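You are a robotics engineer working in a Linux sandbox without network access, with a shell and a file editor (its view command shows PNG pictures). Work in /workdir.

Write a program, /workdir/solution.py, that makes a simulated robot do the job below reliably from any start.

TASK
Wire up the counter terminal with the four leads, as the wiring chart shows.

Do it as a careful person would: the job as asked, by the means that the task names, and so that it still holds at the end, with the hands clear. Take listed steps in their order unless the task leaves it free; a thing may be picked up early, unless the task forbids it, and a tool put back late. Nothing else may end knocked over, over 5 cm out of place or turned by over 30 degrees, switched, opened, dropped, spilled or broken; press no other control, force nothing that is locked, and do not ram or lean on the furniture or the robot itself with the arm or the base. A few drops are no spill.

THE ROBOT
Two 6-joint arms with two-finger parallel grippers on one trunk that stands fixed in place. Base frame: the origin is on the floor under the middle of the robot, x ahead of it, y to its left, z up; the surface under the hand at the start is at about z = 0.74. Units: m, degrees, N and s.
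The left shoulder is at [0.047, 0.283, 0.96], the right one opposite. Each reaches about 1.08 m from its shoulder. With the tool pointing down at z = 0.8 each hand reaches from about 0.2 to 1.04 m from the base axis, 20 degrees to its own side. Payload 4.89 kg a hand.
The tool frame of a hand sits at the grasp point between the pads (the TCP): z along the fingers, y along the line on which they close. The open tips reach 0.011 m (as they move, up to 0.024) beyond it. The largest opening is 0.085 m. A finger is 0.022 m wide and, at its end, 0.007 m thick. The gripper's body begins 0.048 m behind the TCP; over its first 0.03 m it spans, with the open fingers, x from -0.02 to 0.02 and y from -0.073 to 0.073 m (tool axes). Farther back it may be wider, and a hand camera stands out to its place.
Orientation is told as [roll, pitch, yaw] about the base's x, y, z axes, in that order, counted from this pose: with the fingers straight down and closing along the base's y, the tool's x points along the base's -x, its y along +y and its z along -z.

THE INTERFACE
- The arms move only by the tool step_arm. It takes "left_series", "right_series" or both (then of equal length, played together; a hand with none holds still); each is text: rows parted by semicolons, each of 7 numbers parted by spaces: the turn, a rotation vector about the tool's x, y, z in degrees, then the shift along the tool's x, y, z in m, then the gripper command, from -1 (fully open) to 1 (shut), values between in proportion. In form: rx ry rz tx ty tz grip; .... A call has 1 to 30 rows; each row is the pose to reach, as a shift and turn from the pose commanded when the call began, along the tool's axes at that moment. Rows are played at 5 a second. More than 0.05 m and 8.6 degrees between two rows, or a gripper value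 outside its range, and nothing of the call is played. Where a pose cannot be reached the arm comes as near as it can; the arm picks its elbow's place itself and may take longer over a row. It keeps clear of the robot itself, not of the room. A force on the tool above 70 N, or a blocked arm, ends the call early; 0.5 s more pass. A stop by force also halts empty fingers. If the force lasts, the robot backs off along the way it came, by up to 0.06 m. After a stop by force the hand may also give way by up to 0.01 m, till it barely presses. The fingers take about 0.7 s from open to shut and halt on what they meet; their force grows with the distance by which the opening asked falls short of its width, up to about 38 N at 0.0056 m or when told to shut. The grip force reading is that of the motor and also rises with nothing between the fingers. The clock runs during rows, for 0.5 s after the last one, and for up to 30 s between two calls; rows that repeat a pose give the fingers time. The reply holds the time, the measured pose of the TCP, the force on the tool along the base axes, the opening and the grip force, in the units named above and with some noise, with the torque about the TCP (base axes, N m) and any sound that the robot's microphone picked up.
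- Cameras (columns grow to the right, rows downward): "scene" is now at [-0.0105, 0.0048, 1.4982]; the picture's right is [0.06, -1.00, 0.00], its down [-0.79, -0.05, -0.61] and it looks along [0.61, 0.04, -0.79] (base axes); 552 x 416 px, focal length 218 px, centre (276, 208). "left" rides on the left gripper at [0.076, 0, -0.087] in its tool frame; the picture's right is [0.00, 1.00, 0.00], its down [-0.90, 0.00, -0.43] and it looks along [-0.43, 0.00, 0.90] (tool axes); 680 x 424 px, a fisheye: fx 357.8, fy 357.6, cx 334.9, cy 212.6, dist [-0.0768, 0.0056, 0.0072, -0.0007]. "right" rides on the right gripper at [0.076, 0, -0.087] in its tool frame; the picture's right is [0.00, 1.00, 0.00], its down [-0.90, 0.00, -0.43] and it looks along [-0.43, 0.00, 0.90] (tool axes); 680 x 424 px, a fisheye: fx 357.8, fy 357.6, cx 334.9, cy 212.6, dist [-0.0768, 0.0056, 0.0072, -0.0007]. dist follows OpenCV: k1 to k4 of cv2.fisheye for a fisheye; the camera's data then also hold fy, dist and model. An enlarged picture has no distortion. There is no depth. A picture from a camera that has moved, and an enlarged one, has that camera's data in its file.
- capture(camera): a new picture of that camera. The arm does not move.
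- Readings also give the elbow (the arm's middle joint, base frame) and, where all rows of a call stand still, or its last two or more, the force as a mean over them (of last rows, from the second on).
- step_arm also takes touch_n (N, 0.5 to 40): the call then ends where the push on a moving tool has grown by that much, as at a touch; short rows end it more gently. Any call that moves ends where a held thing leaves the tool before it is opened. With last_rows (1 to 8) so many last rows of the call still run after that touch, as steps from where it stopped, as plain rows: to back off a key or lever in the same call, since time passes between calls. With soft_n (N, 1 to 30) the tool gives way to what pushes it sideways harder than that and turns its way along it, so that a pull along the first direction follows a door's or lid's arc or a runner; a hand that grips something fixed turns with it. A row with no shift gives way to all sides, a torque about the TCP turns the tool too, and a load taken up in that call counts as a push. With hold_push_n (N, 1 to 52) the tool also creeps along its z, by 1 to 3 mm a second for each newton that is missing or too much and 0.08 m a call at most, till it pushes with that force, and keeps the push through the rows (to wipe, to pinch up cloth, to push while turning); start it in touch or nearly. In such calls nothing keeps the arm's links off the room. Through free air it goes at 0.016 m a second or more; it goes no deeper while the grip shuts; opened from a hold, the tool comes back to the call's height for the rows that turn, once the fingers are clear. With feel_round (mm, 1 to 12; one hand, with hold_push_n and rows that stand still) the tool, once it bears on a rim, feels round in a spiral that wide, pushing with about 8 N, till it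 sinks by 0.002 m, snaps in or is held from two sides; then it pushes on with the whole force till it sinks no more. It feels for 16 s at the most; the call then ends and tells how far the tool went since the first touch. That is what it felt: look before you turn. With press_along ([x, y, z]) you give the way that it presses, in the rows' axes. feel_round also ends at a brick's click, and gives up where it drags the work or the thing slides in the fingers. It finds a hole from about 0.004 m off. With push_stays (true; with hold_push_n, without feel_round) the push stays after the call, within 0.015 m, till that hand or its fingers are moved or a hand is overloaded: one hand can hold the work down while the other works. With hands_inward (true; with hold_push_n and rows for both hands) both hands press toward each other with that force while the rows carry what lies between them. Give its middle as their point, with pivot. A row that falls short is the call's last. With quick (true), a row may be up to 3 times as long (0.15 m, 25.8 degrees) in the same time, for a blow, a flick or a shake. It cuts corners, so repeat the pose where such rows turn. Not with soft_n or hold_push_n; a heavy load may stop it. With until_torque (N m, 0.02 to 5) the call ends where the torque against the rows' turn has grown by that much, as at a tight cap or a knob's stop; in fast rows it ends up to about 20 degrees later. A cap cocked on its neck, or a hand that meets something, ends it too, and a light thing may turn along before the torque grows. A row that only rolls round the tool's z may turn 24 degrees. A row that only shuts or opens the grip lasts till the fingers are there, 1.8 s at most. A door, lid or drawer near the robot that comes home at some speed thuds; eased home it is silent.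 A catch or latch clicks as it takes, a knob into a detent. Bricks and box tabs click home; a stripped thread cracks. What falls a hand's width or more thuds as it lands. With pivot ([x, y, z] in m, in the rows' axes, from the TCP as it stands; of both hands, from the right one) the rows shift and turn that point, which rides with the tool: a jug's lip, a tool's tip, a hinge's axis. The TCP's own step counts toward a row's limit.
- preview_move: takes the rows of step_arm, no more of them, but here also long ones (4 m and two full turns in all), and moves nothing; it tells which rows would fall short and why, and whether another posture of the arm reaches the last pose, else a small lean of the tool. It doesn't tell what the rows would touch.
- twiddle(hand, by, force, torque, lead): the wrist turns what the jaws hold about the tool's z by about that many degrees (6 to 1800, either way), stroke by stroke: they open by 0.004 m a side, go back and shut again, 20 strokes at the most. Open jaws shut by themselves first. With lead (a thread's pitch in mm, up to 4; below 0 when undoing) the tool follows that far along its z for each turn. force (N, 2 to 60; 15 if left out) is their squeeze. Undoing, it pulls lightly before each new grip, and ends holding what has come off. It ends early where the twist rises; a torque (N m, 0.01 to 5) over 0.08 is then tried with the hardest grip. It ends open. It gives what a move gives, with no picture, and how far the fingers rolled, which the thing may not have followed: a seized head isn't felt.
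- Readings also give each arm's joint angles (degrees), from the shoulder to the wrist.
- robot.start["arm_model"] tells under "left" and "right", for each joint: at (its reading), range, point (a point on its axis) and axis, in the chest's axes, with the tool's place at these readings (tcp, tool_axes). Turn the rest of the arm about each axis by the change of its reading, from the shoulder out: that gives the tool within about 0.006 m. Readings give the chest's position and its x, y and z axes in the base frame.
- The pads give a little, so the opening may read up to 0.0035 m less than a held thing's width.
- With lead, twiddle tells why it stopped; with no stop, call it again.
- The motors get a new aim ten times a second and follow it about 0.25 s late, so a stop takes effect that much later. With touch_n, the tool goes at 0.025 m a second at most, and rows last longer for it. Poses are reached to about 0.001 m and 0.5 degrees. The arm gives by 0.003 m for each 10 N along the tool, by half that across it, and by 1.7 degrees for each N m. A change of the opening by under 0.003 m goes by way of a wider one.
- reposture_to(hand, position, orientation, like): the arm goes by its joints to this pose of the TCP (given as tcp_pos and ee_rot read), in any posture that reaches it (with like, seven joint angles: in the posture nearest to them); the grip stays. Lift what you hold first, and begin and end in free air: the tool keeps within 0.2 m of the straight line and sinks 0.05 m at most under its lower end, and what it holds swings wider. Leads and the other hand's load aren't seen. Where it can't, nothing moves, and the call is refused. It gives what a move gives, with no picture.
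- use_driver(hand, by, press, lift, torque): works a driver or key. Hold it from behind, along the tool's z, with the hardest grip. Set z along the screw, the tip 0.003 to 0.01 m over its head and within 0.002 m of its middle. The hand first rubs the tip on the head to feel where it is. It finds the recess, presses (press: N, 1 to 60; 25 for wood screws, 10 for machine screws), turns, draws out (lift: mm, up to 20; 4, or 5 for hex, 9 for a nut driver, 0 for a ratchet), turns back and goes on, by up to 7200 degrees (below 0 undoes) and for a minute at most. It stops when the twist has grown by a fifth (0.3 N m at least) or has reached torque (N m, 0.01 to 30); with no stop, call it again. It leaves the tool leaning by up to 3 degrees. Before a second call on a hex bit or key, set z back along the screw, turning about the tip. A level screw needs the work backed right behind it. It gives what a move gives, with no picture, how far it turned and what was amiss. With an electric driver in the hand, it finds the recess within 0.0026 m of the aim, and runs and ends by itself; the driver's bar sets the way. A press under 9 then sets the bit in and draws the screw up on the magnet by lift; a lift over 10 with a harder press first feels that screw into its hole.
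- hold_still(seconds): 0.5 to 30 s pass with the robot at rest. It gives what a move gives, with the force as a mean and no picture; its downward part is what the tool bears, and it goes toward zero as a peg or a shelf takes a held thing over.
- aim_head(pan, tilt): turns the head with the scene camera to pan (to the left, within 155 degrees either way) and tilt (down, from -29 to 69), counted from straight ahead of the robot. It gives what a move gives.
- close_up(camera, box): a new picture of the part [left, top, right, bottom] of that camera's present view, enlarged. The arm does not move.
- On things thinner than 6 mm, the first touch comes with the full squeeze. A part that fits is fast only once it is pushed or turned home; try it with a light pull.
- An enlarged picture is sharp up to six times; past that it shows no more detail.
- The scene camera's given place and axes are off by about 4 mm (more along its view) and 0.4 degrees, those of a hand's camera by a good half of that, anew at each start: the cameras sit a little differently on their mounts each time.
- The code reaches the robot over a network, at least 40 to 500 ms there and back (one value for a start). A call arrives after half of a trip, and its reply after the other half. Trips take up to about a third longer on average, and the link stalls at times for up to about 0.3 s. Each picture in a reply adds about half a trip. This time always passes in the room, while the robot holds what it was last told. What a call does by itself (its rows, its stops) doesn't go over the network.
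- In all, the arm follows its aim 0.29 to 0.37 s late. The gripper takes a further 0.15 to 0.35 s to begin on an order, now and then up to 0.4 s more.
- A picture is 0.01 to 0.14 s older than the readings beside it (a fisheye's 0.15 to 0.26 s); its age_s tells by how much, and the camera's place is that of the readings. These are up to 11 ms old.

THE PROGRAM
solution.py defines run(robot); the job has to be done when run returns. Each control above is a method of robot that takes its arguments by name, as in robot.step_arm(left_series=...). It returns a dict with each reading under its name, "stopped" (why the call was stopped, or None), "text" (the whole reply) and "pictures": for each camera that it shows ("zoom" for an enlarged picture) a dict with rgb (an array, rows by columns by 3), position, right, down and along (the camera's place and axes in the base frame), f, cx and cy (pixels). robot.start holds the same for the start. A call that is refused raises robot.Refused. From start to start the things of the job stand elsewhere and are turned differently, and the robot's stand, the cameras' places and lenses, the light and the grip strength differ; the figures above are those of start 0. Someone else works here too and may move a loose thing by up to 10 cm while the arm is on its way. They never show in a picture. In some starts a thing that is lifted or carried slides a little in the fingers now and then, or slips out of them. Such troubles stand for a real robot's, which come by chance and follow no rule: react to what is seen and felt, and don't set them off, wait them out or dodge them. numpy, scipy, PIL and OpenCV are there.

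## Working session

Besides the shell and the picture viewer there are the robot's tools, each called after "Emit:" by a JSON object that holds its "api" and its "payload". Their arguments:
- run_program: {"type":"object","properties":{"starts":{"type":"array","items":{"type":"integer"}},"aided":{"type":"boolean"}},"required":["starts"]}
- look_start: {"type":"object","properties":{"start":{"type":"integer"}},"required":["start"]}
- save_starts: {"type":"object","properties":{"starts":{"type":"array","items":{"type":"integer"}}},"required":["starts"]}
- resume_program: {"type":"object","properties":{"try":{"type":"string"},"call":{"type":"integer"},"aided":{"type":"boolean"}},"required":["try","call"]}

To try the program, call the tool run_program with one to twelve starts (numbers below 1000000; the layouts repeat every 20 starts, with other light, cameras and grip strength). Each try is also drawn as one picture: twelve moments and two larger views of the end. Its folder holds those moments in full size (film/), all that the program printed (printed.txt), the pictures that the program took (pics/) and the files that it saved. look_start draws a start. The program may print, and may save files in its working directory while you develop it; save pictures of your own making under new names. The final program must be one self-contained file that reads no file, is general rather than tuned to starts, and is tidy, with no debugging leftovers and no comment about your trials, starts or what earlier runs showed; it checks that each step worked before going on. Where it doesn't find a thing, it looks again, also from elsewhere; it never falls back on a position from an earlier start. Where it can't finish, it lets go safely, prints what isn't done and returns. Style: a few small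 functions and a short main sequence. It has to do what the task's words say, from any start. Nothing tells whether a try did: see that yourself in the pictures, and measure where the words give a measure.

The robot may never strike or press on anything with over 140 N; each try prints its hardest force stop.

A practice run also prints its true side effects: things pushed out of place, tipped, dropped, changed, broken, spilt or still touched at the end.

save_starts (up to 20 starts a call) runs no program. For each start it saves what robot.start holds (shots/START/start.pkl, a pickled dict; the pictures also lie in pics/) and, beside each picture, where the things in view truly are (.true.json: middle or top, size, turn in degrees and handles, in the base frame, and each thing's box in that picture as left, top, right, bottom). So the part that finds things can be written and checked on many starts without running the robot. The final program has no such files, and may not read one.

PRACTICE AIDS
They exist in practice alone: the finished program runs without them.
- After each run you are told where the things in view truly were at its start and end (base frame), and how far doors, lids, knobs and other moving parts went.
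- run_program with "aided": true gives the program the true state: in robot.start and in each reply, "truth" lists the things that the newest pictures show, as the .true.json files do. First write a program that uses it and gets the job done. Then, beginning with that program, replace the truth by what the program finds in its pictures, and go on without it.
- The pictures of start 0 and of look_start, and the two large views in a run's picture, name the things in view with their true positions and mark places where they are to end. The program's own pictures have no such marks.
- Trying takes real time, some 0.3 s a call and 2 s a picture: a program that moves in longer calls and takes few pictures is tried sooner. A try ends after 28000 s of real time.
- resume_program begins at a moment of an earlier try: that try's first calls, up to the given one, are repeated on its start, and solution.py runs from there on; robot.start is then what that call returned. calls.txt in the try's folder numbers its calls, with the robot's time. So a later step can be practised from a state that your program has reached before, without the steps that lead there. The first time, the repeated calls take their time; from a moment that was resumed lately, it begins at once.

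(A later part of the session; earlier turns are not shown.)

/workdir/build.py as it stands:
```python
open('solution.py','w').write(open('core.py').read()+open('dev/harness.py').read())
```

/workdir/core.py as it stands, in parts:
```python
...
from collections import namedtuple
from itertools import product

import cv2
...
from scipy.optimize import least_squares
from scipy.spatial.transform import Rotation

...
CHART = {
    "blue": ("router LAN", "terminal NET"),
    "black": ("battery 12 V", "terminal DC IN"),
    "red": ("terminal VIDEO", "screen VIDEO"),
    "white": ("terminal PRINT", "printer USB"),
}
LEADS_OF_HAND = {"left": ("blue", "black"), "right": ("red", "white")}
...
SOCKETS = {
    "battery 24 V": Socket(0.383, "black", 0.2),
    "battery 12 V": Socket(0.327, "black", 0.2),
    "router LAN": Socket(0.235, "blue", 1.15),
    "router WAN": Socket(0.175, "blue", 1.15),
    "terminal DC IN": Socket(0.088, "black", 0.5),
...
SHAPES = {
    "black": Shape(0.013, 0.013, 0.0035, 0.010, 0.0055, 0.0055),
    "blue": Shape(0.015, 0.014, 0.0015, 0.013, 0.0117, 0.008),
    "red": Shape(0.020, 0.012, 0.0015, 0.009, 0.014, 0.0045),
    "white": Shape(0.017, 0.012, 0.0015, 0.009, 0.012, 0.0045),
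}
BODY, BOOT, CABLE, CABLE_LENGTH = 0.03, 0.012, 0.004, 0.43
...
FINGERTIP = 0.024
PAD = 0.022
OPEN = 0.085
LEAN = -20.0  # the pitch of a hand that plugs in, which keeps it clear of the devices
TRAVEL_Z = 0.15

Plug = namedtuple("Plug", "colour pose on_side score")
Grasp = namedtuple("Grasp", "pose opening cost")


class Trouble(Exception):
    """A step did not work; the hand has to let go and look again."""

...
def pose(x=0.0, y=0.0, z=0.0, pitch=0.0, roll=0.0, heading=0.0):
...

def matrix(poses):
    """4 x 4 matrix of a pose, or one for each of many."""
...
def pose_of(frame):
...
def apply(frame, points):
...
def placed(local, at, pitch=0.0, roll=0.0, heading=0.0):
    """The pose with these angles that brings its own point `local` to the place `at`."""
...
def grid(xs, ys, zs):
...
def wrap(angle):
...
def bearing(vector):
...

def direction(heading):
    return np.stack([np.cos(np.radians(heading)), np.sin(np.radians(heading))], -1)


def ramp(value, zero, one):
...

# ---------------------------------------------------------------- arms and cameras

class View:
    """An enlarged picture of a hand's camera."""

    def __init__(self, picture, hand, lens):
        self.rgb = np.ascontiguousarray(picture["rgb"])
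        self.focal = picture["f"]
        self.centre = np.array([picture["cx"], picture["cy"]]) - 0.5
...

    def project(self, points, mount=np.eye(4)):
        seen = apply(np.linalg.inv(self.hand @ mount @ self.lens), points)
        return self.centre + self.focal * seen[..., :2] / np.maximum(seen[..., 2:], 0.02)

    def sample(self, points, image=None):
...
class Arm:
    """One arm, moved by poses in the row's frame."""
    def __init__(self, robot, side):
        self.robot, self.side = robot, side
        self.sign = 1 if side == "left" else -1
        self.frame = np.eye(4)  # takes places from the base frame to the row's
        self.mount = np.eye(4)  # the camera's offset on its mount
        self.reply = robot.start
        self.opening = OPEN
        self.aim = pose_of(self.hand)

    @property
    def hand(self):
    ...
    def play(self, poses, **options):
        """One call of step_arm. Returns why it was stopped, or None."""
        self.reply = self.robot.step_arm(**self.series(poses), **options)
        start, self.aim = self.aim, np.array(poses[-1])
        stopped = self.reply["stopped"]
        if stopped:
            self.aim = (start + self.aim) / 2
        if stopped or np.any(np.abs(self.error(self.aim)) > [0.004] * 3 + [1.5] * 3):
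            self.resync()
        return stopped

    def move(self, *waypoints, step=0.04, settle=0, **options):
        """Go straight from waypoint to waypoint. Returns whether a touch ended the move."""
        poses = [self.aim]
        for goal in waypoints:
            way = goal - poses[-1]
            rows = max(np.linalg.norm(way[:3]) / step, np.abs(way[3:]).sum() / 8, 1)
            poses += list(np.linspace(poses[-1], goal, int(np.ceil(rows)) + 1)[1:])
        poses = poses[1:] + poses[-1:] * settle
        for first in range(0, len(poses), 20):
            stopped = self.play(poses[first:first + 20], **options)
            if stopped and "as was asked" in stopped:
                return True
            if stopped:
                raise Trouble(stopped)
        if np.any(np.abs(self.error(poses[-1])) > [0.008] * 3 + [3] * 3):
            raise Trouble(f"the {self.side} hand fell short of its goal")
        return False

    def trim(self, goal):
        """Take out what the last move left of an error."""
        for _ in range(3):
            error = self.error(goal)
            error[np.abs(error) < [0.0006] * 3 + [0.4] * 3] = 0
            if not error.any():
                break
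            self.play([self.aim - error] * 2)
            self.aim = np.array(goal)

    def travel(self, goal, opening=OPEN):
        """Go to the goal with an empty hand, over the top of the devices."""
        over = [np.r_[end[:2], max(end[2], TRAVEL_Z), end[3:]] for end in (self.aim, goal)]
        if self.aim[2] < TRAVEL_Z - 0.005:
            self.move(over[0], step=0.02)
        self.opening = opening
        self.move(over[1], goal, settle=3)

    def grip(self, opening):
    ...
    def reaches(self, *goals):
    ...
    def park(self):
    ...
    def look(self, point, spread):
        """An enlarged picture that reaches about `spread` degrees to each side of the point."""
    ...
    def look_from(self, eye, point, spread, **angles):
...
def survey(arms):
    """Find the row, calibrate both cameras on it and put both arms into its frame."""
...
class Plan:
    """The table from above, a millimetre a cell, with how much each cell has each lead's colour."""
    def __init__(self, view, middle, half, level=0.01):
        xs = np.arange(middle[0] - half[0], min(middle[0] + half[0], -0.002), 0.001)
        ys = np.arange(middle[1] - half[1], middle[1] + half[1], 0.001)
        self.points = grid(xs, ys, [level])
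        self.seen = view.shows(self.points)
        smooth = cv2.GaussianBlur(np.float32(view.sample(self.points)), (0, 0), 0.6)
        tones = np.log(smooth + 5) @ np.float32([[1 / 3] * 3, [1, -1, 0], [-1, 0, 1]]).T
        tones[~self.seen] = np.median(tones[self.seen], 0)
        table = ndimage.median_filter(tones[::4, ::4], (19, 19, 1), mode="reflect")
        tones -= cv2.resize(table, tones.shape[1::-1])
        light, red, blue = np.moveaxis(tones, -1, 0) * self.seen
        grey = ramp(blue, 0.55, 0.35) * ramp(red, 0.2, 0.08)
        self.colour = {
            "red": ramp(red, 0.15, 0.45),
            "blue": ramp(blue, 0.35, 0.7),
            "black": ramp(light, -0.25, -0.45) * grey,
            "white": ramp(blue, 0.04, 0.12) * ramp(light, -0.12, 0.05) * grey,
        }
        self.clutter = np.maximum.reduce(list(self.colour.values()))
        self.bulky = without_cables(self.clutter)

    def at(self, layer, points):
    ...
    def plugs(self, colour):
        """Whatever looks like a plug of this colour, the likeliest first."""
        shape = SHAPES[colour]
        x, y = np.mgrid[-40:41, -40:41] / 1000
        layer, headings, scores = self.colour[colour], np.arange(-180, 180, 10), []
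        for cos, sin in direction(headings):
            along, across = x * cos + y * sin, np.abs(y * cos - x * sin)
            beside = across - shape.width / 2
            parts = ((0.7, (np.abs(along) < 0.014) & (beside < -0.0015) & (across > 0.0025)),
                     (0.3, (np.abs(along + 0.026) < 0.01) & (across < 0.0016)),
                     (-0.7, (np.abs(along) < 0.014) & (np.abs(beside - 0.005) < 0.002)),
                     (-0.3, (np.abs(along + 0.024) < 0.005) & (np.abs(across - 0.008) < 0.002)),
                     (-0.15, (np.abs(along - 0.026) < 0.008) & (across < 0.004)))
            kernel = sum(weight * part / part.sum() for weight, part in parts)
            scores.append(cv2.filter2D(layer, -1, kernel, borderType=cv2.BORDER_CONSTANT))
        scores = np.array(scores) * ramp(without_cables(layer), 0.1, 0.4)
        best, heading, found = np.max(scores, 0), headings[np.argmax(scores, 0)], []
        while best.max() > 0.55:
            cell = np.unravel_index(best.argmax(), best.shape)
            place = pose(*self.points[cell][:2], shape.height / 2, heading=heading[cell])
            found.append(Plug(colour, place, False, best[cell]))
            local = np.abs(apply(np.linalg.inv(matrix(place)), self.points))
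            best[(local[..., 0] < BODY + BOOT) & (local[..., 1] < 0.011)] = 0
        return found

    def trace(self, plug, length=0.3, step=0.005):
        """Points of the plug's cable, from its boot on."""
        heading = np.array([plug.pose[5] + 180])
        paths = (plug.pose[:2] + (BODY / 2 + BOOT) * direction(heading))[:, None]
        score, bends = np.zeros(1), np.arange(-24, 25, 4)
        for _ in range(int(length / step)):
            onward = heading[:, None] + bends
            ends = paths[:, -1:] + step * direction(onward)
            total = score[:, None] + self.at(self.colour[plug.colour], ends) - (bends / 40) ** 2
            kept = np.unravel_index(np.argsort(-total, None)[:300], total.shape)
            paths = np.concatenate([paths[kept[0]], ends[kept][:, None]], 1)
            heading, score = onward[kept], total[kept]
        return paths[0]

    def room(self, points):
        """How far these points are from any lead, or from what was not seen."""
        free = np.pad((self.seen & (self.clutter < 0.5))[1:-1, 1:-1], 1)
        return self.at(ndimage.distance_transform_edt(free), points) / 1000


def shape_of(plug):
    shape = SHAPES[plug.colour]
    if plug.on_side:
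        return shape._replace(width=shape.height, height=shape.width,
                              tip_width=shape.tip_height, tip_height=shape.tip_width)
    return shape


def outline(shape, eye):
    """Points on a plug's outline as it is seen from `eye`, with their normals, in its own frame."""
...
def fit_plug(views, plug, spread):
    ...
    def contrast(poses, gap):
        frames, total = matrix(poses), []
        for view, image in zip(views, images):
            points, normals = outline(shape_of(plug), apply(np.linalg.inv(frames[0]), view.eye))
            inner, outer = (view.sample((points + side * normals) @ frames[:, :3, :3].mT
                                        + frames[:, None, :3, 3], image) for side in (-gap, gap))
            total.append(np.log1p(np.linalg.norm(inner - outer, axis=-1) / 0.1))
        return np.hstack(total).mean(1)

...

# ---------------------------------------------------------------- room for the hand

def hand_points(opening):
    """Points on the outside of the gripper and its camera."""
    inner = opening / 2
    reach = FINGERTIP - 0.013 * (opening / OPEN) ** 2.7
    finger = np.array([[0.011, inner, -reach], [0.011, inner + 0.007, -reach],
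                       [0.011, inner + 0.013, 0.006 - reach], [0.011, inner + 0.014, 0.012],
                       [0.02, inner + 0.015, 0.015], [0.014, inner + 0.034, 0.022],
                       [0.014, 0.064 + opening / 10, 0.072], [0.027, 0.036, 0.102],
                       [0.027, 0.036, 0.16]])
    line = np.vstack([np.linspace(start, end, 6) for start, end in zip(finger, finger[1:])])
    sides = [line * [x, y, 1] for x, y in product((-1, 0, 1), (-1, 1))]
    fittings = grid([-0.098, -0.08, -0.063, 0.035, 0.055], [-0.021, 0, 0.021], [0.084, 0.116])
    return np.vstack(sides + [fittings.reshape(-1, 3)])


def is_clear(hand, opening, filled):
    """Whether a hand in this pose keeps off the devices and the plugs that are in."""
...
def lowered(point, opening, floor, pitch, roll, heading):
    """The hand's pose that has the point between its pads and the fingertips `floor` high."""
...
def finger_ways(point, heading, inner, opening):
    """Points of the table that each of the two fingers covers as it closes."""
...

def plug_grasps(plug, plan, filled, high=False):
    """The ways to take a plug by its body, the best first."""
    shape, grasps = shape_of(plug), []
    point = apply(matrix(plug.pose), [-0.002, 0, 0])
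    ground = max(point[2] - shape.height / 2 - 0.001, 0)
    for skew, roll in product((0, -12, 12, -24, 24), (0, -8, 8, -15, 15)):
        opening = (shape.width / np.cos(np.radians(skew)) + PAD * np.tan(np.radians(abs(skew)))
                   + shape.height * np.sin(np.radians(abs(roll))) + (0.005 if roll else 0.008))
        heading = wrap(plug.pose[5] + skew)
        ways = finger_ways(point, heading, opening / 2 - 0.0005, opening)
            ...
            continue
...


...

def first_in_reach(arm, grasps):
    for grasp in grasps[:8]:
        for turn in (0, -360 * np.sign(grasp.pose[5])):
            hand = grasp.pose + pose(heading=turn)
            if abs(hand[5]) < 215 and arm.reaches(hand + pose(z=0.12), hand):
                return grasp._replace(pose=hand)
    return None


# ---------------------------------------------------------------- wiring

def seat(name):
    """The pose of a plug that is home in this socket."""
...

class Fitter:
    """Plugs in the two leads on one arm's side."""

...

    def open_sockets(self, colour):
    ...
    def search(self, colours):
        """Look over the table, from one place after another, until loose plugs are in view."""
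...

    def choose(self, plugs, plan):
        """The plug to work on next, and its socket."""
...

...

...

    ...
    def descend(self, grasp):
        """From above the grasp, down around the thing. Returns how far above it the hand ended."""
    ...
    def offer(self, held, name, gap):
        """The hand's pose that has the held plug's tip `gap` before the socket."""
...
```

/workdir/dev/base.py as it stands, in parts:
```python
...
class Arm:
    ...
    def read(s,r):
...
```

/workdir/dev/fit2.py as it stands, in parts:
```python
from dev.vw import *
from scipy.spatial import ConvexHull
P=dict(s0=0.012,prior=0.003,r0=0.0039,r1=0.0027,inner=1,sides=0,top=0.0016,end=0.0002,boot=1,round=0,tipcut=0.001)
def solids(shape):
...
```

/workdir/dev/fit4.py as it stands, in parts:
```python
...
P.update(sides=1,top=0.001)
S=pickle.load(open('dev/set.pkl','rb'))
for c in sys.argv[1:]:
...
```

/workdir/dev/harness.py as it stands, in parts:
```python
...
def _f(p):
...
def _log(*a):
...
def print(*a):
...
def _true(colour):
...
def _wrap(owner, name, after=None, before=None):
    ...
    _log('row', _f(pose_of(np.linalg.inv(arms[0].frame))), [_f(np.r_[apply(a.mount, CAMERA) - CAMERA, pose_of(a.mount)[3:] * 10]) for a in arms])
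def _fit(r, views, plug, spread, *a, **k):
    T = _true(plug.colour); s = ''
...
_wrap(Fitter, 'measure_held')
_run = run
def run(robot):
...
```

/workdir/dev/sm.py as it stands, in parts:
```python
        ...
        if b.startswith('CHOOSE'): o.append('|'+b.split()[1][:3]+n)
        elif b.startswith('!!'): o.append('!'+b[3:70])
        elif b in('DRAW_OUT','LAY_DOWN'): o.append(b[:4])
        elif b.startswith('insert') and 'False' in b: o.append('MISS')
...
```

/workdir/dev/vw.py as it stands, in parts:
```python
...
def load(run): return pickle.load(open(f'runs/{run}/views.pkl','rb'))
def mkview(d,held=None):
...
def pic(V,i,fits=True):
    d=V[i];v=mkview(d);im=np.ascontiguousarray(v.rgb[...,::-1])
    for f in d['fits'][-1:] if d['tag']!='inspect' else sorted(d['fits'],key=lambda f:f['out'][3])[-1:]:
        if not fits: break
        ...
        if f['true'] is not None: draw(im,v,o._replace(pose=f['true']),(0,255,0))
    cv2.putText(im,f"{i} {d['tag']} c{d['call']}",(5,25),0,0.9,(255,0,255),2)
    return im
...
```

```bash
cd /workdir && cp core.py dev/core_v1.py && python3 - <<'E'
s=open('core.py').read()
def rep(a,b):
    global s
    assert s.count(a)==1,(s.count(a),a)
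    s=s.replace(a,b)
def between(a,b,new):
    global s
    i=s.index(a);j=s.index(b,i) if b else len(s)
    s=s[:i]+new+s[j:]
rep("from itertools import product\n","from functools import cached_property\nfrom itertools import product\n")
rep("from scipy.spatial.transform","from scipy.spatial import ConvexHull\nfrom scipy.spatial.transform")
rep("0.013, 0.013, 0.0035,","0.013, 0.013, 0.0044,");s=s.replace(", 0.0015, 0.013, 0.0117",", 0.0022, 0.013, 0.0117").replace("0.012, 0.0015, 0.009","0.012, 0.0022, 0.009")
rep('''TRAVEL_Z = 0.15

Plug = namedtuple("Plug", "colour pose on_side score")
''','''TRAVEL_Z = 0.15

# Where the two halves of a lead are laid out before the wiring: those of the lead that is wired
# first clear of the devices, those of the other one beyond the loop that the first will make.
NEAR_LANES, FAR_LANES = (-0.105, -0.16), (-0.315, -0.37)

Plug = namedtuple("Plug", "colour pose score")
''')
rep('''# ---------------------------------------------------------------- arms and cameras
''','''# ---------------------------------------------------------------- arms and cameras

def tones(rgb, blur):
    """Lightness, redness and blueness, on a scale on which the light only adds a constant."""
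    mixing = np.float32([[1 / 3, 1 / 3, 1 / 3], [1, -1, 0], [-1, 0, 1]])
    return np.log(cv2.GaussianBlur(np.float32(rgb), (0, 0), blur) + 8) @ mixing.T

''')
rep('''    def project(self, points, mount=np.eye(4)):''','''    @cached_property
    def edges(self):
        """How clear an edge each pixel has, as a vector at twice the edge's angle."""
        down, right = np.gradient(tones(self.rgb, 1.2) * np.float32([1, 1, 1.5]), axis=(0, 1))
        vectors = np.stack([(right ** 2 - down ** 2).sum(2), 2 * (right * down).sum(2)], -1)
        return vectors / ((right ** 2 + down ** 2).sum(2, keepdims=True) + 0.012 ** 2)

    def project(self, points, mount=np.eye(4)):''')
rep('''        self.opening = OPEN
        self.aim = pose_of(self.hand)
''','''        self.opening = OPEN
        self.aim = pose_of(self.hand)
        self.heard = ""
''')
rep('''        stopped = self.reply["stopped"]
''','''        stopped = self.reply["stopped"]
        self.heard += self.reply["text"].partition("heard:")[2].partition("\\n")[0]
''')
between("        if np.any(np.abs(self.error(poses[-1]))","    def travel(",'''        return False

    def trim(self, goal):
        """Take out what the last move left of an error."""
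        for _ in range(3):
            error = self.error(goal)
            if np.any(np.abs(error) > [0.008] * 3 + [3] * 3):
                raise Trouble(f"the {self.side} hand fell short of its goal")
            error[np.abs(error) < [0.0007] * 3 + [0.5] * 3] = 0
            if not error.any():
                break
            self.play([self.aim - error] * 2)
            self.aim = np.array(goal)

''')
between("        smooth = cv2.GaussianBlur(np.float32(view.sample","        grey = ramp(blue",'''        tone = tones(view.sample(self.points), 0.6)
        tone[~self.seen] = np.median(tone[self.seen], 0)
        table = ndimage.median_filter(tone[::4, ::4], (19, 19, 1), mode="reflect")
        tone -= cv2.resize(table, tone.shape[1::-1])
        light, red, blue = np.moveaxis(tone, -1, 0) * self.seen
''')
rep("Plug(colour, place, False, best[cell])","Plug(colour, place, best[cell])")
between("    def trace(self","    def room(",'''    def trace(self, plug, length):
        """Points of the lead, 5 mm apart, from the plug's middle on."""
        heading, step = np.array([plug.pose[5] + 180]), 0.005
        paths = (plug.pose[:2] + np.arange(6)[:, None] * step * direction(heading))[None]
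        score, bends = np.zeros(1), np.arange(-24, 25, 4)
        while paths.shape[1] < length / step:
            onward = heading[:, None] + bends
            ends = paths[:, -1:] + step * direction(onward)
            total = score[:, None] + self.at(self.colour[plug.colour], ends) - (bends / 40) ** 2
            kept = np.unravel_index(np.argsort(-total, None)[:1000], total.shape)
            paths = np.concatenate([paths[kept[0]], ends[kept][:, None]], 1)
            heading, score = onward[kept], total[kept]
        return paths[0]

    def halves(self, plugs):
        """The two halves of the lead that has these plugs, the one nearer the devices first."""
        paths = [self.trace(plug, 0.2) for plug in plugs]
        if len(plugs) == 1:
            paths.append(self.trace(plugs[0], CABLE_LENGTH + BODY + 2 * BOOT)[:-41:-1])
        return sorted(paths, key=lambda path: -path[:, 0].mean())

''')
between("def shape_of(plug):","# ---------------------------------------------------------------- room for the hand",'''def box_outline(middle, size, rounding, eye):
    """Points on the outline of a rounded box as it is seen from `eye`, and their normals."""
    ray = unit(middle - eye)
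    across = unit(np.cross(ray, [1, 0, 0]))
    picture = np.array([across, np.cross(ray, across)])
    corners = middle + np.array(list(product((-1, 1), repeat=3))) * (size / 2 - rounding)
    ring = (rounding - 0.0002) * direction(np.arange(0, 360, 15)) @ picture
    cloud = (corners[:, None] + ring).reshape(-1, 3)
    hull = ConvexHull((cloud - eye) @ picture.T / ((cloud - eye) @ ray)[:, None]).vertices
    loop = cloud[np.r_[hull, hull[0]]]
    way = np.r_[0, np.cumsum(np.linalg.norm(np.diff(loop @ picture.T, axis=0), axis=1))]
    points = np.stack([np.interp(np.arange(0, way[-1], 0.0008), way, axis) for axis in loop.T], 1)
    return points, unit(np.cross(np.gradient(points, axis=0), ray))


def plug_edges(shape, eye):
    """Points on the edges that a plug shows to `eye`, and their normals, in its own frame."""
    along, side = np.array([1, 0, 0]), unit(np.cross([1, 0, 0], eye))
    body = np.array([BODY, shape.width, shape.height])
    tip = np.array([shape.tip - 0.0007, shape.tip_width, shape.tip_height])
    core = body / 2 - shape.rounding
    parts = [box_outline(0 * along, body, shape.rounding, eye),
             box_outline((BODY + tip[0]) / 2 * along, tip, shape.rounding - 0.0018, eye)]
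    share = np.linspace(0.1, 0.95, 10)[:, None]
    for normal in (side, -side):
        boot = (0.0039 - 0.0012 * share) * normal - (BODY / 2 + share * BOOT) * along
        parts.append((boot, np.broadcast_to(normal, boot.shape)))
    if eye[0] < -abs(eye[2]):
        ridge = np.linspace([-1, -1, 1], [-1, 1, 1], 14) * core + [-0.0015, 0, 0.0015]
        parts.append((ridge, np.broadcast_to(along, ridge.shape)))
    points, normals = map(np.vstack, zip(*parts))
    sight = points + 0.0007 * normals + np.arange(1, 40)[:, None, None] / 1000 * unit(eye - points)
    in_body = np.linalg.norm(np.maximum(np.abs(sight) - core, 0), axis=-1) < shape.rounding
    in_boot = ((np.abs(sight[..., 0] + (BODY + BOOT) / 2) < BOOT / 2)
               & (np.linalg.norm(sight[..., 1:], axis=-1) < 0.003))
    visible = ~(in_body | in_boot).any(0)
    return points[visible], normals[visible]


def edge_scorer(views, plug):
    """A function that tells which share of the plug's edges, in poses near its own, is seen."""
    frame, models = matrix(plug.pose), []
    for view in views:
        points, normals = plug_edges(SHAPES[plug.colour], apply(np.linalg.inv(frame), view.eye))
        inner, outer = view.project(apply(frame, [points, points + 0.001 * normals]))
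        models.append((view, points, direction(2 * bearing((outer - inner).T))))

    def score(poses, blur):
        frames, seen = matrix(poses), []
        for view, points, angles in models:
            pixels = blur * view.focal / np.linalg.norm(view.eye - plug.pose[:3])
            edges = cv2.GaussianBlur(view.edges, (0, 0), pixels) * max(1, float(pixels) / 2.5)
            places = points @ frames[:, :3, :3].swapaxes(1, 2) + frames[:, None, :3, 3]
            seen.append((view.sample(places, edges) * angles).sum(-1).clip(0, 1))
        return np.hstack(seen).mean(1)

    return score


def fit_plug(views, plug, spread):
    """Move the plug by about `spread` until its edges lie on those in these pictures."""
    random, score = np.random.default_rng(0), edge_scorer(views, plug)
    steps = np.vstack([np.zeros(6), random.normal(size=(3000, 6))])
    for blur in np.geomspace(0.001, 0.0002, 8):
        merit = score(plug.pose + steps * spread, blur) - 0.003 * (steps ** 2).sum(1)
        elite = steps[np.argsort(-merit)[:40]]
        steps = np.vstack([elite[:5], random.multivariate_normal(
            elite[:10].mean(0), 1.5 * np.cov(elite.T), 600)])
    plug = plug._replace(pose=plug.pose + steps[0] * spread)
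    return plug._replace(score=edge_scorer(views, plug)([plug.pose], 0.0002)[0])


def inspect(arm, plug):
    """Look at a plug from above. Returns it as it lies now, the plan around it and the picture."""
    eye = [min(plug.pose[0] - 0.01, -0.08), plug.pose[1], 0.23]
    view = arm.look_from(eye, plug.pose[:3], 21, pitch=8 - bearing([eye[2], plug.pose[0] - eye[0]]))
    plan = Plan(view, plug.pose, (0.1, 0.1))
    for found in plan.plugs(plug.colour):
        if np.linalg.norm(found.pose[:2] - plug.pose[:2]) < 0.02:
            return fit_plug([view], found, pose(0.002, 0.002, 0.001, heading=6)), plan, view
    raise Trouble(f"the {plug.colour} plug is no longer where it was")


def locate(views, plug):
    """The plug's whole pose from two pictures; its cable may hold it tilted or on its side."""
    spread = pose(0.0015, 0.0015, 0.002, 5, 8, 2)
    best = fit_plug(views, plug, spread / 2)
    guesses = [pose(z=0.002, roll=roll) for roll in (-60, -30, 30, 60, 90)]
    guesses += [pose(z=z, pitch=pitch) for z, pitch in ((0.003, 0), (0.003, 12), (0.006, 25))]
    for guess in guesses:
        other = fit_plug(views, plug._replace(pose=plug.pose + guess), spread)
        if other.score > best.score + 0.02:
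            best = fit_plug(views, other, spread / 2)
    if best.score < 0.4:
        raise Trouble(f"the {plug.colour} plug does not lie as it did")
    period = 90 if plug.colour == "black" else 180
    best.pose[4] = (best.pose[4] + period / 2) % period - period / 2
    return best


def is_on_side(plug):
    return abs(plug.pose[4]) > 60


''')
rep('''def direction(heading):''','''def unit(vectors):
    return vectors / np.linalg.norm(vectors, axis=-1, keepdims=True)


def direction(heading):''')
rep('''                       [0.027, 0.036, 0.16]])''','''                       [0.027, 0.036, 0.16], [0.04, 0.04, 0.3]])''')
between("def plug_grasps(","def first_in_reach(",'''def plug_grasps(plug, plan, filled):
    """The ways to take a plug by its body, the best first."""
    (width, height), roll, grasps = SHAPES[plug.colour][:2], plug.pose[4], []
    if is_on_side(plug):
        width, height, roll = height, width, roll - 90 * np.sign(roll)
    point = apply(matrix(plug.pose), [-0.002, 0, 0])
    ground = max(point[2] - height / 2 - 0.002, 0)
    width += height * np.sin(np.radians(abs(roll)))
    roll = np.sign(roll) * np.clip(abs(roll) - 20, 0, 25)  # the closing fingers do the rest
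    for skew in (0, -12, 12, -24, 24):
        opening = width / np.cos(np.radians(skew)) + PAD * np.tan(np.radians(abs(skew))) + 0.008
        heading = wrap(plug.pose[5] + skew)
        ways = finger_ways(point, heading, opening / 2 - 0.0005, opening)
        if plan.at(plan.bulky, ways).mean(1).max() > 0.12:
            continue
        crowded = plan.at(plan.clutter, ways).mean(1) > 0.06
        floor = max(ground + 0.0012, (CABLE + 0.0007) * crowded.any())
        for lean in (LEAN, LEAN - 10, LEAN + 8):
            hand = lowered(point, opening, floor, plug.pose[3] + lean, roll, heading)
            if is_clear(hand, opening, filled):
                cost = abs(skew) / 12 + abs(lean - LEAN) / 8 + 2 * crowded.sum()
                grasps.append(Grasp(hand, opening, cost))
    return sorted(grasps, key=lambda grasp: grasp.cost)


def cable_grasps(path, liked, plan, colour, filled):
    """The ways to pinch a cable at about its point number `liked`, the best first."""
    grasps = []
    for index in range(9, len(path) - 2):
        if plan.at(plan.colour[colour], path[index - 2:index + 3]).min() < 0.3:
            continue
        point = np.r_[path[index], CABLE / 2]
        for skew, back in product((0, -20, 20), (0, 180)):
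            heading = wrap(bearing(path[index - 2] - path[index + 2]) + skew + back)
            opening = 0.018 + PAD * np.tan(np.radians(abs(skew)))
            ways = finger_ways(point, heading, 0.002, opening).reshape(-1, 3)[:, :2]
            own = np.linalg.norm(ways[:, None] - path[index - 6:index + 7], axis=-1).min(1)
            crowding = plan.at(plan.clutter, ways[own > 0.006]).mean()
            for pitch in (0, -12):
                hand = lowered(point, opening, 0.0, pitch, 0, heading)
                if abs(heading) < 140 and is_clear(hand, opening, filled):
                    cost = abs(index - liked) / 6 + (abs(skew) - pitch) / 20 + 100 * crowding
                    grasps.append(Grasp(hand, opening, cost + abs(heading) / 180 + back / 360))
    return sorted(grasps, key=lambda grasp: grasp.cost)


''')
between("def first_in_reach(","# ---------------------------------------------------------------- wiring",'''def first_in_reach(arm, grasps):
    for grasp in grasps[:12]:
        for turn in (0, -360 * np.sign(grasp.pose[5])):
            hand = grasp.pose + pose(heading=turn)
            if abs(hand[5]) < 215 and arm.reaches(hand + pose(z=0.12), hand):
                return grasp._replace(pose=hand)
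    return None


''')
between("    def choose(self",None,'''    def descend(self, grasp, what):
        """Go down around the thing and close the fingers on it."""
        arm, above = self.arm, grasp.pose + pose(z=0.025)
        arm.opening = grasp.opening
        arm.move(above, step=0.01, settle=1)
        arm.trim(above)
        arm.move(grasp.pose, step=0.002, touch_n=3)
        if arm.error(grasp.pose)[2] > 0.004:
            raise Trouble(f"something lies beside the {what}")
        arm.grip(0.0)

    def let_go(self):
        """Open a little and draw the fingers out along their own length."""
        arm = self.arm
        if arm.opening == 0:
            arm.grip(max(arm.width + 0.008, 0.016))
        arm.move(arm.aim + pose(*0.04 * matrix(arm.aim)[:3, 2]), step=0.008)

    def pinch(self, path, liked, plan, colour):
        """Take a cable near its point number `liked`. Returns the number of the point taken."""
        arm = self.arm
        grasp = first_in_reach(arm, cable_grasps(path, liked, plan, colour, self.filled))
        if grasp is None:
            raise Trouble(f"there is no room to take the {colour} lead")
        arm.travel(grasp.pose + pose(z=0.055), grasp.opening)
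        self.descend(grasp, f"{colour} cable")
        if not 0.001 < arm.width < 1.5 * CABLE:
            raise Trouble(f"the fingers did not close on the {colour} cable alone")
        return np.linalg.norm(path - apply(arm.hand, [0, 0, -PAD])[:2], axis=1).argmin()

    def drag(self, shift, turn=0.0):
        """Draw the pinched cable over the table, a little too far as its ends lag, and let go."""
        arm, start, lift = self.arm, self.arm.aim, pose(z=0.012)
        goal = start + pose(*shift, heading=turn)
        goal[5] = np.clip(goal[5], -140, 140)
        arm.move(start + lift, step=0.006)
        arm.move(goal + lift + pose(*0.015 * unit(shift)), goal + lift, step=0.012)
        arm.move(goal + pose(z=0.004), step=0.004, touch_n=3)
        self.let_go()

    def next_to_lay_out(self, plugs, plan):
        """The colour, path and lane of the half lead to move next, or None if all lie well."""
        leads = {colour: plan.halves([plug for plug in plugs if plug.colour == colour])
                 for colour in self.colours if any(plug.colour == colour for plug in plugs)}
        order = sorted(leads, key=lambda colour: -np.mean(leads[colour], (0, 1))[0])
        for colour, lanes, counted in list(zip(order, (NEAR_LANES, FAR_LANES), (12, 40)))[::-1]:
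            inner, outer = leads[colour]
            if max(inner[:counted, 0].max(), outer[:counted, 0].max()) > lanes[0] + 0.05:
                if outer[:counted, 0].mean() > lanes[1] + 0.035:
                    return colour, outer, lanes[1]
                return colour, inner, lanes[0]
        return None

    def lay_out(self):
        """Draw the leads off the devices and apart, so that none gets caught under another."""
        for _ in range(10):
            try:
                plugs, plan = self.search(self.colours)
                move = self.next_to_lay_out(plugs, plan)
                if move is None:
                    return
                colour, path, lane = move
                way = np.maximum(path[:, 0] - lane, 0.001)
                index = self.pinch(path, 0.9 * np.average(np.arange(len(path)), weights=way),
                                   plan, colour)
                heading = bearing(path[index - 2] - path[min(index + 2, len(path) - 1)])
                ends_at = (path[index, 1] + 0.005 * index * np.sign(heading)) * self.arm.sign
                sideways = (np.clip(ends_at, 0.07, 0.17) - ends_at) * self.arm.sign
                self.drag([lane - path[index, 0], sideways], 90 * np.sign(heading) - heading)
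            except Trouble as trouble:
                self.recover(trouble)

    def draw_out(self, plug, plan):
        """Pull a plug that the fingers cannot get around into the open, by its cable."""
        shifts = grid(np.arange(-0.18, 0.1, 0.01), np.arange(-0.12, 0.121, 0.01), [0.0])
        shifts = shifts.reshape(-1, 3)[:, :2]
        shifts = shifts[np.linalg.norm(shifts, axis=1) > 0.035]
        spots = plug.pose[:2] + shifts
        merit = (np.minimum(plan.room(spots), 0.035) - 0.15 * np.linalg.norm(shifts, axis=1)
                 - np.maximum(np.abs(spots - [-0.26, 0]) - [0.14, 0.42], 0).sum(1))
        for name in self.filled.intersection(CHART[plug.colour]):
            merit -= np.maximum(np.linalg.norm(spots - seat(name)[:2], axis=1) - 0.33, 0)
        self.pinch(plan.trace(plug, 0.25), 9, plan, plug.colour)
        self.drag(shifts[merit.argmax()])

    def choose(self, plugs):
        """The plug to work on next, and the socket that it reaches without twisting its lead."""
        def urgency(plug):
            return len(self.open_sockets(plug.colour)), -plug.pose[0]

        colour = min(plugs, key=urgency).colour
        ends, sockets = [plug for plug in plugs if plug.colour == colour], self.open_sockets(colour)
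        name = max(sockets, key=lambda name: abs(SOCKETS[name].y))
        left = direction(bearing(sum(direction(plug.pose[5]) for plug in ends)) + 90)
        ends.sort(key=lambda plug: -plug.pose[:2] @ left)
        return ends[-sockets.index(name)], name

    def pick(self, plug, grasp):
        """Take the plug by its body and lift it. Returns it with its pose in the hand."""
        arm = self.arm
        self.descend(grasp, f"{plug.colour} plug")
        if not 0.009 < arm.width < SHAPES[plug.colour].width + 0.0028:
            raise Trouble(f"the fingers did not close on the {plug.colour} plug alone")
        held = pose_of(np.linalg.inv(arm.hand) @ matrix(plug.pose * [1, 1, 1, 1, 0, 1]))
        arm.move(arm.aim + pose(z=0.05), step=0.01)
        return plug._replace(pose=held * [1, 0, 1, 1, 0, 0])

    def put_back(self, held, plug, roll=0.0):
        """Set the held plug down level where it was taken from; a roll tips it off its side."""
        arm = self.arm
        goal = lowered(np.r_[plug.pose[:2], 0.006], arm.width + 0.008, 0.002,
                       np.clip(-held.pose[3], -35, 10), roll, plug.pose[5])
        arm.move(np.r_[arm.aim[:2], goal[2] + 0.05, arm.aim[3:]], goal + pose(z=0.05),
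                 goal + pose(z=0.025), step=0.02)
        arm.move(goal, step=0.003, touch_n=3)
        self.let_go()

    def tipping_roll(self, plug):
        """The roll that tips a plug off its side, to alternate sides; None if there is no room."""
        rolls = [roll for roll in (52, -52) if is_clear(
            lowered(plug.pose[:3], 0.025, 0.002, LEAN, roll, plug.pose[5]), 0.025, self.filled)]
        return rolls[self.failures[plug.colour] % len(rolls)] if rolls else None

    def measure_held(self, held):
        """See how the plug sits between the fingers now."""
        view = self.arm.look(apply(self.arm.hand, held.pose[:3]), 13)
        view.hand, view.eye = np.eye(4), view.lens[:3, 3]
        spread = pose(0.003, 0.0003, 0.003, pitch=6)
        return max((fit_plug([view], held, spread * scale) for scale in (0.3, 1, 1.8)),
                   key=lambda fit: fit.score - 3 * np.linalg.norm((fit.pose - held.pose)[:3]))

    def can_insert(self, held, name):
        """Whether the plug is held by its sides, and so that the hand has room when it is home."""
        shape = SHAPES[held.colour]
        home = offer(held, name, -shape.tip)
        return (held.score > 0.35 and -0.003 < self.arm.width - shape.width < 0.0012
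                and -42 < home[3] and is_clear(home, shape.width + 0.008, self.filled))

    def press(self, **options):
        """Push the held plug toward the devices."""
        forward = [float(value) for value in self.arm.hand[0, :3] * [-1, 1, -1]]
        self.arm.play([self.arm.aim] * 6, hold_push_n=20, press_along=forward, **options)

    def insert(self, held, name):
        """Feel the plug into the socket and push it home. Returns whether it snapped in."""
        arm, tip = self.arm, SHAPES[held.colour].tip
        ready, home = offer(held, name, 0.007), offer(held, name, -tip)
        arm.move(offer(held, name, 0.02), step=0.01)
        arm.heard = arm.heard.replace("snap", "")
        if not arm.move(ready, step=0.004, touch_n=4):
            arm.trim(ready)
            arm.move(home, step=0.001, touch_n=3)
        if arm.error(home)[0] > -tip - 0.008:
            self.press(feel_round=5)
        if "snap" not in arm.heard:
            arm.move(arm.aim - pose(x=0.025), step=0.004)
        return "snap" in arm.heard

    def seated(self, name):
        """The right plug as it sits in this socket, seen from above, or None."""
        place = seat(name)
        view = self.arm.look_from([-0.09, place[1], 0.24], place[:3], 12, pitch=-10)
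        plug = Plug(SOCKETS[name].colour, place, 0)
        plug = fit_plug([view], plug, pose(0.002, 0.001, 0.0005, 1, 0, 3))
        return plug if plug.score > 0.45 else None

    def confirm(self, name):
        """Note whether the socket has its plug, and push one that stands out home again."""
        plug = self.seated(name)
        self.filled.discard(name)
        if plug is None:
            return
        self.filled.add(name)
        if plug.pose[0] < seat(name)[0] - 0.0015:
            point = apply(matrix(plug.pose), [-0.002, 0, 0])
            hand = placed([0, 0, 0.004 - FINGERTIP], point, LEAN)
            grasp = Grasp(hand, SHAPES[plug.colour].width + 0.011, 0)
            self.arm.travel(hand + pose(z=0.055), grasp.opening)
            self.descend(grasp, f"plug in {name}")
            self.arm.move(hand - pose(y=point[1] - SOCKETS[name].y))
            self.press()
            self.let_go()
            if self.seated(name) is None:
                self.filled.remove(name)

    def fit(self, plug, name, plan):
        """Plug it in, or else bring it into a better place for that."""
        arm = self.arm
        plug, near, view = inspect(arm, plug)
        grasp = None
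        if self.failures[plug.colour] % 3 < 2:
            grasp = first_in_reach(arm, plug_grasps(plug, near, self.filled))
        if grasp:
            arm.travel(grasp.pose + pose(z=0.055), grasp.opening)
            plug = locate([view, arm.look(plug.pose[:3], 16)], plug)
            grasp = first_in_reach(arm, plug_grasps(plug, near, self.filled))
        roll = self.tipping_roll(plug) if is_on_side(plug) else 0
        if grasp is None or roll is None:
            return self.draw_out(plug, plan)
        held = self.pick(plug, grasp)
        for _ in range(0 if roll else 2):
            arm.move(offer(held, name, 0.035) + pose(z=0.016), step=0.02, settle=3)
            held = self.measure_held(held)
            if self.can_insert(held, name) and self.insert(held, name):
                self.let_go()
                return self.confirm(name)
        plug.pose[5] = grasp.pose[5]
        return self.put_back(held, plug, roll)

    def recover(self, trouble):
        """Set down whatever the hand still holds and get clear of the table."""
        print(f"Trying again: {trouble}.")
        arm = self.arm
        if arm.opening == 0 and arm.width > 0.001 and arm.aim[2] > 0.04:
            with suppress(Trouble):
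                arm.move(np.r_[min(arm.aim[0], -0.09), arm.aim[1:]], step=0.005, touch_n=15)
                arm.move(np.r_[arm.aim[:2], 0.028, arm.aim[3:]], step=0.004, touch_n=3)
        if arm.aim[2] < TRAVEL_Z:
            with suppress(Trouble):
                self.let_go()

    def wire(self):
        """Plug in all loose plugs of this side, changing leads where one keeps giving trouble."""
        for _ in range(24):
            wanted = [colour for colour in self.colours
                      if self.open_sockets(colour) and self.failures[colour] < 12]
            if not wanted:
                return
            fewest = min(self.failures[colour] // 6 for colour in wanted)
            wanted = [colour for colour in wanted if self.failures[colour] // 6 == fewest]
            colour, name = wanted[0], None
            try:
                plugs, plan = self.search(wanted)
                plug, name = self.choose(plugs)
                colour = plug.colour
                self.fit(plug, name, plan)
            except Trouble as trouble:
                self.recover(trouble)
            self.failures[colour] = 0 if name in self.filled else self.failures[colour] + 1
            if "pop" in self.arm.heard or name is None:
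                self.check()

    def check(self):
        """Look again at this side's sockets, as a later step may have pulled on a lead."""
        self.arm.heard = ""
        for name in sum((CHART[colour] for colour in self.colours), ()):
            try:
                self.confirm(name)
            except Trouble as trouble:
                self.recover(trouble)


def run(robot):
    arms = [Arm(robot, side) for side in LEADS_OF_HAND]
    wanted, filled = {name for pair in CHART.values() for name in pair}, set()
    fitters = [Fitter(arm, filled) for arm in arms]
    try:
        survey(arms)
        steps = (Fitter.lay_out, Fitter.wire, Fitter.check)
        for _ in range(3):
            for step, fitter in product(steps, fitters):
                step(fitter)
                fitter.arm.park()
            if filled == wanted:
                break
            steps = (Fitter.wire, Fitter.check)
    except (Trouble, robot.Refused) as trouble:
        print(trouble)
    for name in sorted(wanted - filled):
        print(f"Not done: the {SOCKETS[name].colour} lead is not in {name}.")
''')
rep('''class Fitter:
''','''def offer(held, name, gap):
    """The hand's pose that has the held plug's tip `gap` before the socket."""
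    plug = seat(name) - pose(x=SHAPES[held.colour].tip + gap)
    return pose_of(matrix(plug) @ np.linalg.inv(matrix(held.pose)))


class Fitter:
''')
rep("from functools import","from contextlib import suppress\nfrom functools import")
open('core.py','w').write(s)

h=open('dev/harness.py').read()
i=h.index("def _fit(r,");j=h.index("_run = run")
h=h[:i]+'''def _note(tag, r, plug, views):
    T = _true(plug.colour); s = ''; tp = None
    if tag == 'measure_held': T = [(np.linalg.inv(_S['arm'].hand) @ M, h) for M, h in T]
    if T:
        M, h = min(T, key=lambda t: np.linalg.norm(t[0][:3, 3] - r.pose[:3])); tp = pose_of(M); e = r.pose - tp; e[3:] = wrap(e[3:])
        s = 'err ' + _f(e) + ' h%.0f' % (h * 1000)
        if tag == 'measure_held': s += ' prior ' + _f((plug.pose - tp)[:4])
    _V[-1]['fits'].append(dict(views=views, plug=tuple(plug), out=tuple(r), true=tp))
    _log('  fit', tag, views, plug.colour, _f(r.pose), 'moved', _f((r.pose - plug.pose)[:4]), 'sc %.2f' % r.score, s)
def _fit(r, views, plug, spread):
    if _S['tag'] in ('inspect', 'seated'): _note(_S['tag'], r, plug, [v.id for v in views])
_wrap(Arm, 'look', _look); _wrap(None, 'survey', _survey); _wrap(None, 'fit_plug', _fit); _wrap(None, 'inspect')
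_wrap(None, 'locate', lambda r, views, plug: _note('locate', r, plug, [v.id for v in views]))
_wrap(Fitter, 'measure_held', lambda r, s, held: _note('measure_held', r, held, [len(_V) - 1]))
_wrap(None, 'first_in_reach', lambda r, arm, g: _log('  grasp', len(g), r and (_f(r.pose), round(float(r.opening), 3), round(float(r.cost), 1))))
_wrap(Fitter, 'search', lambda r, *a: _log('search', len(_V) - 1, [(p.colour[:3], _f(p.pose[[0, 1, 2, 5]]), round(float(p.score), 2)) for p in r[0]]))
_wrap(Fitter, 'choose', lambda r, *a: _log('CHOOSE', r[0].colour, _f(r[0].pose), r[1], a[0].failures))
_wrap(Fitter, 'next_to_lay_out', lambda r, *a: r and (_V[-1].update(path=r[1]), _log('LANE', r[0], r[2])))
_wrap(Fitter, 'insert', lambda r, s, held, name: _log('  insert', name, r, _f(s.arm.error(offer(held, name, -SHAPES[held.colour].tip)))))
_wrap(Fitter, 'seated', lambda r, s, name: _log('  home', name, r is not None))
_wrap(Arm, 'grip', lambda r, s, o: o == 0 and _log('  shut', s.width, _f(pose_of(s.hand))))
_wrap(Fitter, 'drag', lambda r, s, *a: _log('  dragged', a))
_wrap(Fitter, 'press', before=lambda s, **k: k or _log('  REPRESS'))
for _n in ('draw_out', 'put_back'):
    _wrap(Fitter, _n, before=lambda *a, _n=_n, **k: _log('  ' + _n.upper()))
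'''+h[j:]
open('dev/harness.py','w').write(h)
t=open('dev/sm.py').read()
t=t.replace("elif b in('DRAW_OUT','LAY_DOWN')","elif b.startswith('LANE'): o.append('L'+b.split()[1][:3]+n)\n        elif 'pop' in b: o.append('POP'+n)\n        elif b in('DRAW_OUT','PUT_BACK','REPRESS')")
t=t.replace("o.append('!'+b[3:70])","o.append('!'+re.sub(r'Trying again: |something lies |the |fingers did |close on |there is |to take |stopped in ','',b[3:])[:45])")
open('dev/sm.py','w').write(t)
t=open('dev/vw.py').read()
t=t.replace("outline(shape_of(plug),","plug_edges(SHAPES[plug.colour],").replace(" if d['tag']!='inspect' else sorted(d['fits'],key=lambda f:f['out'][3])[-1:]","")
t=t.replace("    cv2.putText(im","    if 'path' in d and fits:\n        for u in v.project(np.c_[d['path'],np.full(len(d['path']),0.006)])[::2]: cv2.circle(im,(int(u[0]),int(u[1])),1,(0,255,255),-1)\n    cv2.putText(im")
open('dev/vw.py','w').write(t)
E
cat > dev/t4.py <<'E'
from dev.vw import *
import time,glob
cv2.setNumThreads(1)
S=pickle.load(open('dev/set.pkl','rb'))
def tipz(p): return apply(matrix(pose(pitch=-20))@matrix(p),[0.025,0,0])
kind=sys.argv[1];r=np.random.default_rng(1);E=[];bad=[];t=time.time()
for s in S[kind]:
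    f=s[3];vs=[mkview(d) for d in s[2]];pl=Plug(f['plug'][0],f['plug'][1],0);T=f['true']
    if kind=='held':
        if s[2][0]['hand'][2,3]<0.045:continue
        pl=pl._replace(pose=pl.pose+r.uniform(-1,1,6)*pose(0.004,0,0.003,8));sp=pose(0.003,0.0003,0.003,pitch=6)
        o=max((fit_plug(vs,pl,sp*k) for k in(.3,1,1.8)),key=lambda fit: fit.score - 3 * np.linalg.norm((fit.pose - pl.pose)[:3]))
    else:
        try:o=locate(vs,pl)
        except Trouble: print('trouble',s[:2]);continue
    e=o.pose-T
    if kind=='held': e[:3]=tipz(o.pose)-tipz(T)
    e[:3]*=1000;E.append(np.r_[e[[0,2,3,4]],o.score,list(SHAPES).index(pl.colour)])
    if abs(e[2])>2.5 or abs(e[3])>5 or abs(e[4])>10:bad.append((s[0][9:],s[1],pl.colour[:3],E[-1][:4].round().astype(int).tolist(),round(float(o.score),2)))
E=np.array(E)
print(kind,' | '.join('%s m%s s%s sc%.2f'%(c[:3],np.median(E[E[:,5]==k,:3],0),np.subtract(*np.percentile(E[E[:,5]==k,1:3],[84,16],0))/2,np.percentile(E[E[:,5]==k,4],20)) for k,c in enumerate(SHAPES)),'bad',len(bad),'/',len(E),(time.time()-t)/len(E),bad)
if kind=='held':
    A={0:[],1:[]}
    for run in sorted(glob.glob('runs/012_*')):
        for d in load(run[5:]):
            if d['tag']=='is_home':
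                f=d['fits'][0];o=fit_plug([mkview(d)],Plug(f['plug'][0],f['plug'][1],0),pose(0.002,0.001,0.0005,1,0,3))
                A[int(np.linalg.norm((f['true']-f['plug'][1])[:3])<0.008)].append((o.score,1000*(o.pose[0]+.015),1000*(f['true'][0]+.015)))
    print(np.sort(np.array(A[0])[:,0]*100));a=np.array(A[1]);print(np.sort(a[:,0]*100)[:8],np.percentile(a[:,1],[0,2,5,10,50,100]),np.percentile(a[:,2],[0,2,5,10,50,100]))
E
export OMP_NUM_THREADS=1 OPENBLAS_NUM_THREADS=1; python3 -m dev.t4 held & python3 -m dev.t4 pick; wait
```

```text
held bla m[ 0.6  0.7 -1. ] s[0.5 0.7] sc0.69 | blu m[-0.2  0.3  0.9] s[0.5 0.5] sc0.77 | red m[-0.7  0.5  0.6] s[0.6 0.6] sc0.77 | whi m[-0.9  0.9  1.3] s[4.2 7.2] sc0.58 bad 11 / 85 0.4247531021342558 [('2', 59, 'whi', [3, -16, 20, 0], 0.57), ('5', 59, 'whi', [-2, -10, 15, 0], 0.58), ('6', 101, 'whi', [-1, 9, -11, 0], 0.51), ('6', 102, 'whi', [10, 10, -34, 0], 0.42), ('6', 107, 'whi', [4, 18, -24, 0], 0.61), ('6', 108, 'whi', [5, 19, -27, 0], 0.59), ('6', 113, 'whi', [-1, -4, 5, 0], 0.5), ('6', 114, 'whi', [5, -3, -2, 0], 0.57), ('6', 124, 'whi', [3, 8, -14, 0], 0.62), ('6', 129, 'whi', [-1, -4, 6, 0], 0.63), ('6', 130, 'whi', [-1, 6, -22, 0], 0.53)]
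[10.  16.9 17.  19.8 20.3 20.9 22.5 22.9 25.  40. ]
[67.  67.2 68.5 68.6 68.9 69.  70.1 70.7] [-2.7 -0.8 -0.7 -0.5  0.4  1.7] [-2.6 -1.6 -1.5 -1.1 -0.5  0.9]
pick bla m[ 0.7  0.6 -1.3] s[1.  0.5] sc0.78 | blu m[0.7 0.2 0.6] s[0.8 0.6] sc0.87 | red m[-0.  -0.2 -0.4] s[0.8 0.4] sc0.89 | whi m[-0.2  0.2 -0.4] s[0.9 0.7] sc0.80 bad 4 / 97 1.814769661303648 [('2', 146, 'bla', [1, -1, -1, 14], 0.79), ('3', 91, 'blu', [1, 2, 2, 36], 0.8), ('3', 102, 'blu', [0, 0, 3, 34], 0.66), ('3', 105, 'blu', [1, 2, 5, 37], 0.67)]
```

```bash
cd /workdir && cat > dev/t5.py <<'E'
from dev.vw import *
S=pickle.load(open('dev/set.pkl','rb'))
for s in S['held']:
    f=s[3];vs=[mkview(d) for d in s[2]];pl=Plug(f['plug'][0],f['plug'][1],0);T=f['true']
    if s[2][0]['hand'][2,3]<0.045 or pl.colour!='white' or abs(pl.pose[3]-T[3])>10:continue
    sp=pose(0.003,0.0003,0.003,pitch=6)
    print(s[0][4:],s[1],[(round(float(o.score),2),int((o.pose-T)[2]*1000),int((o.pose-T)[3])) for o in(fit_plug(vs,pl,sp*k) for k in(.3,1,1.8))])
E
python3 -m dev.t5 | awk 'NR%2==0'; python3 build.py
```

```text
start1 51 [(0.62, 0, 0), (0.63, 1, 0), (0.63, 2, 0)]
start0 59 [(0.49, 0, 0), (0.63, 2, 1), (0.63, 2, 1)]
start10 50 [(0.59, 0, 0), (0.62, 1, 1), (0.62, 1, 1)]
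start2 59 [(0.45, 0, 2), (0.65, 1, 2), (0.63, 3, 3)]
start3 57 [(0.54, 0, 0), (0.64, 2, 2), (0.64, 2, 2)]
start4 56 [(0.59, 0, 1), (0.58, 1, 1), (0.64, -12, 18)]
start5 53 [(0.5, 0, 0), (0.59, 1, 0), (0.6, 0, 2)]
start6 55 [(0.61, 0, 0), (0.64, 1, 1), (0.64, 1, 1)]
start9 100 [(0.58, 0, 0), (0.63, 0, 1), (0.64, 1, 1)]
```

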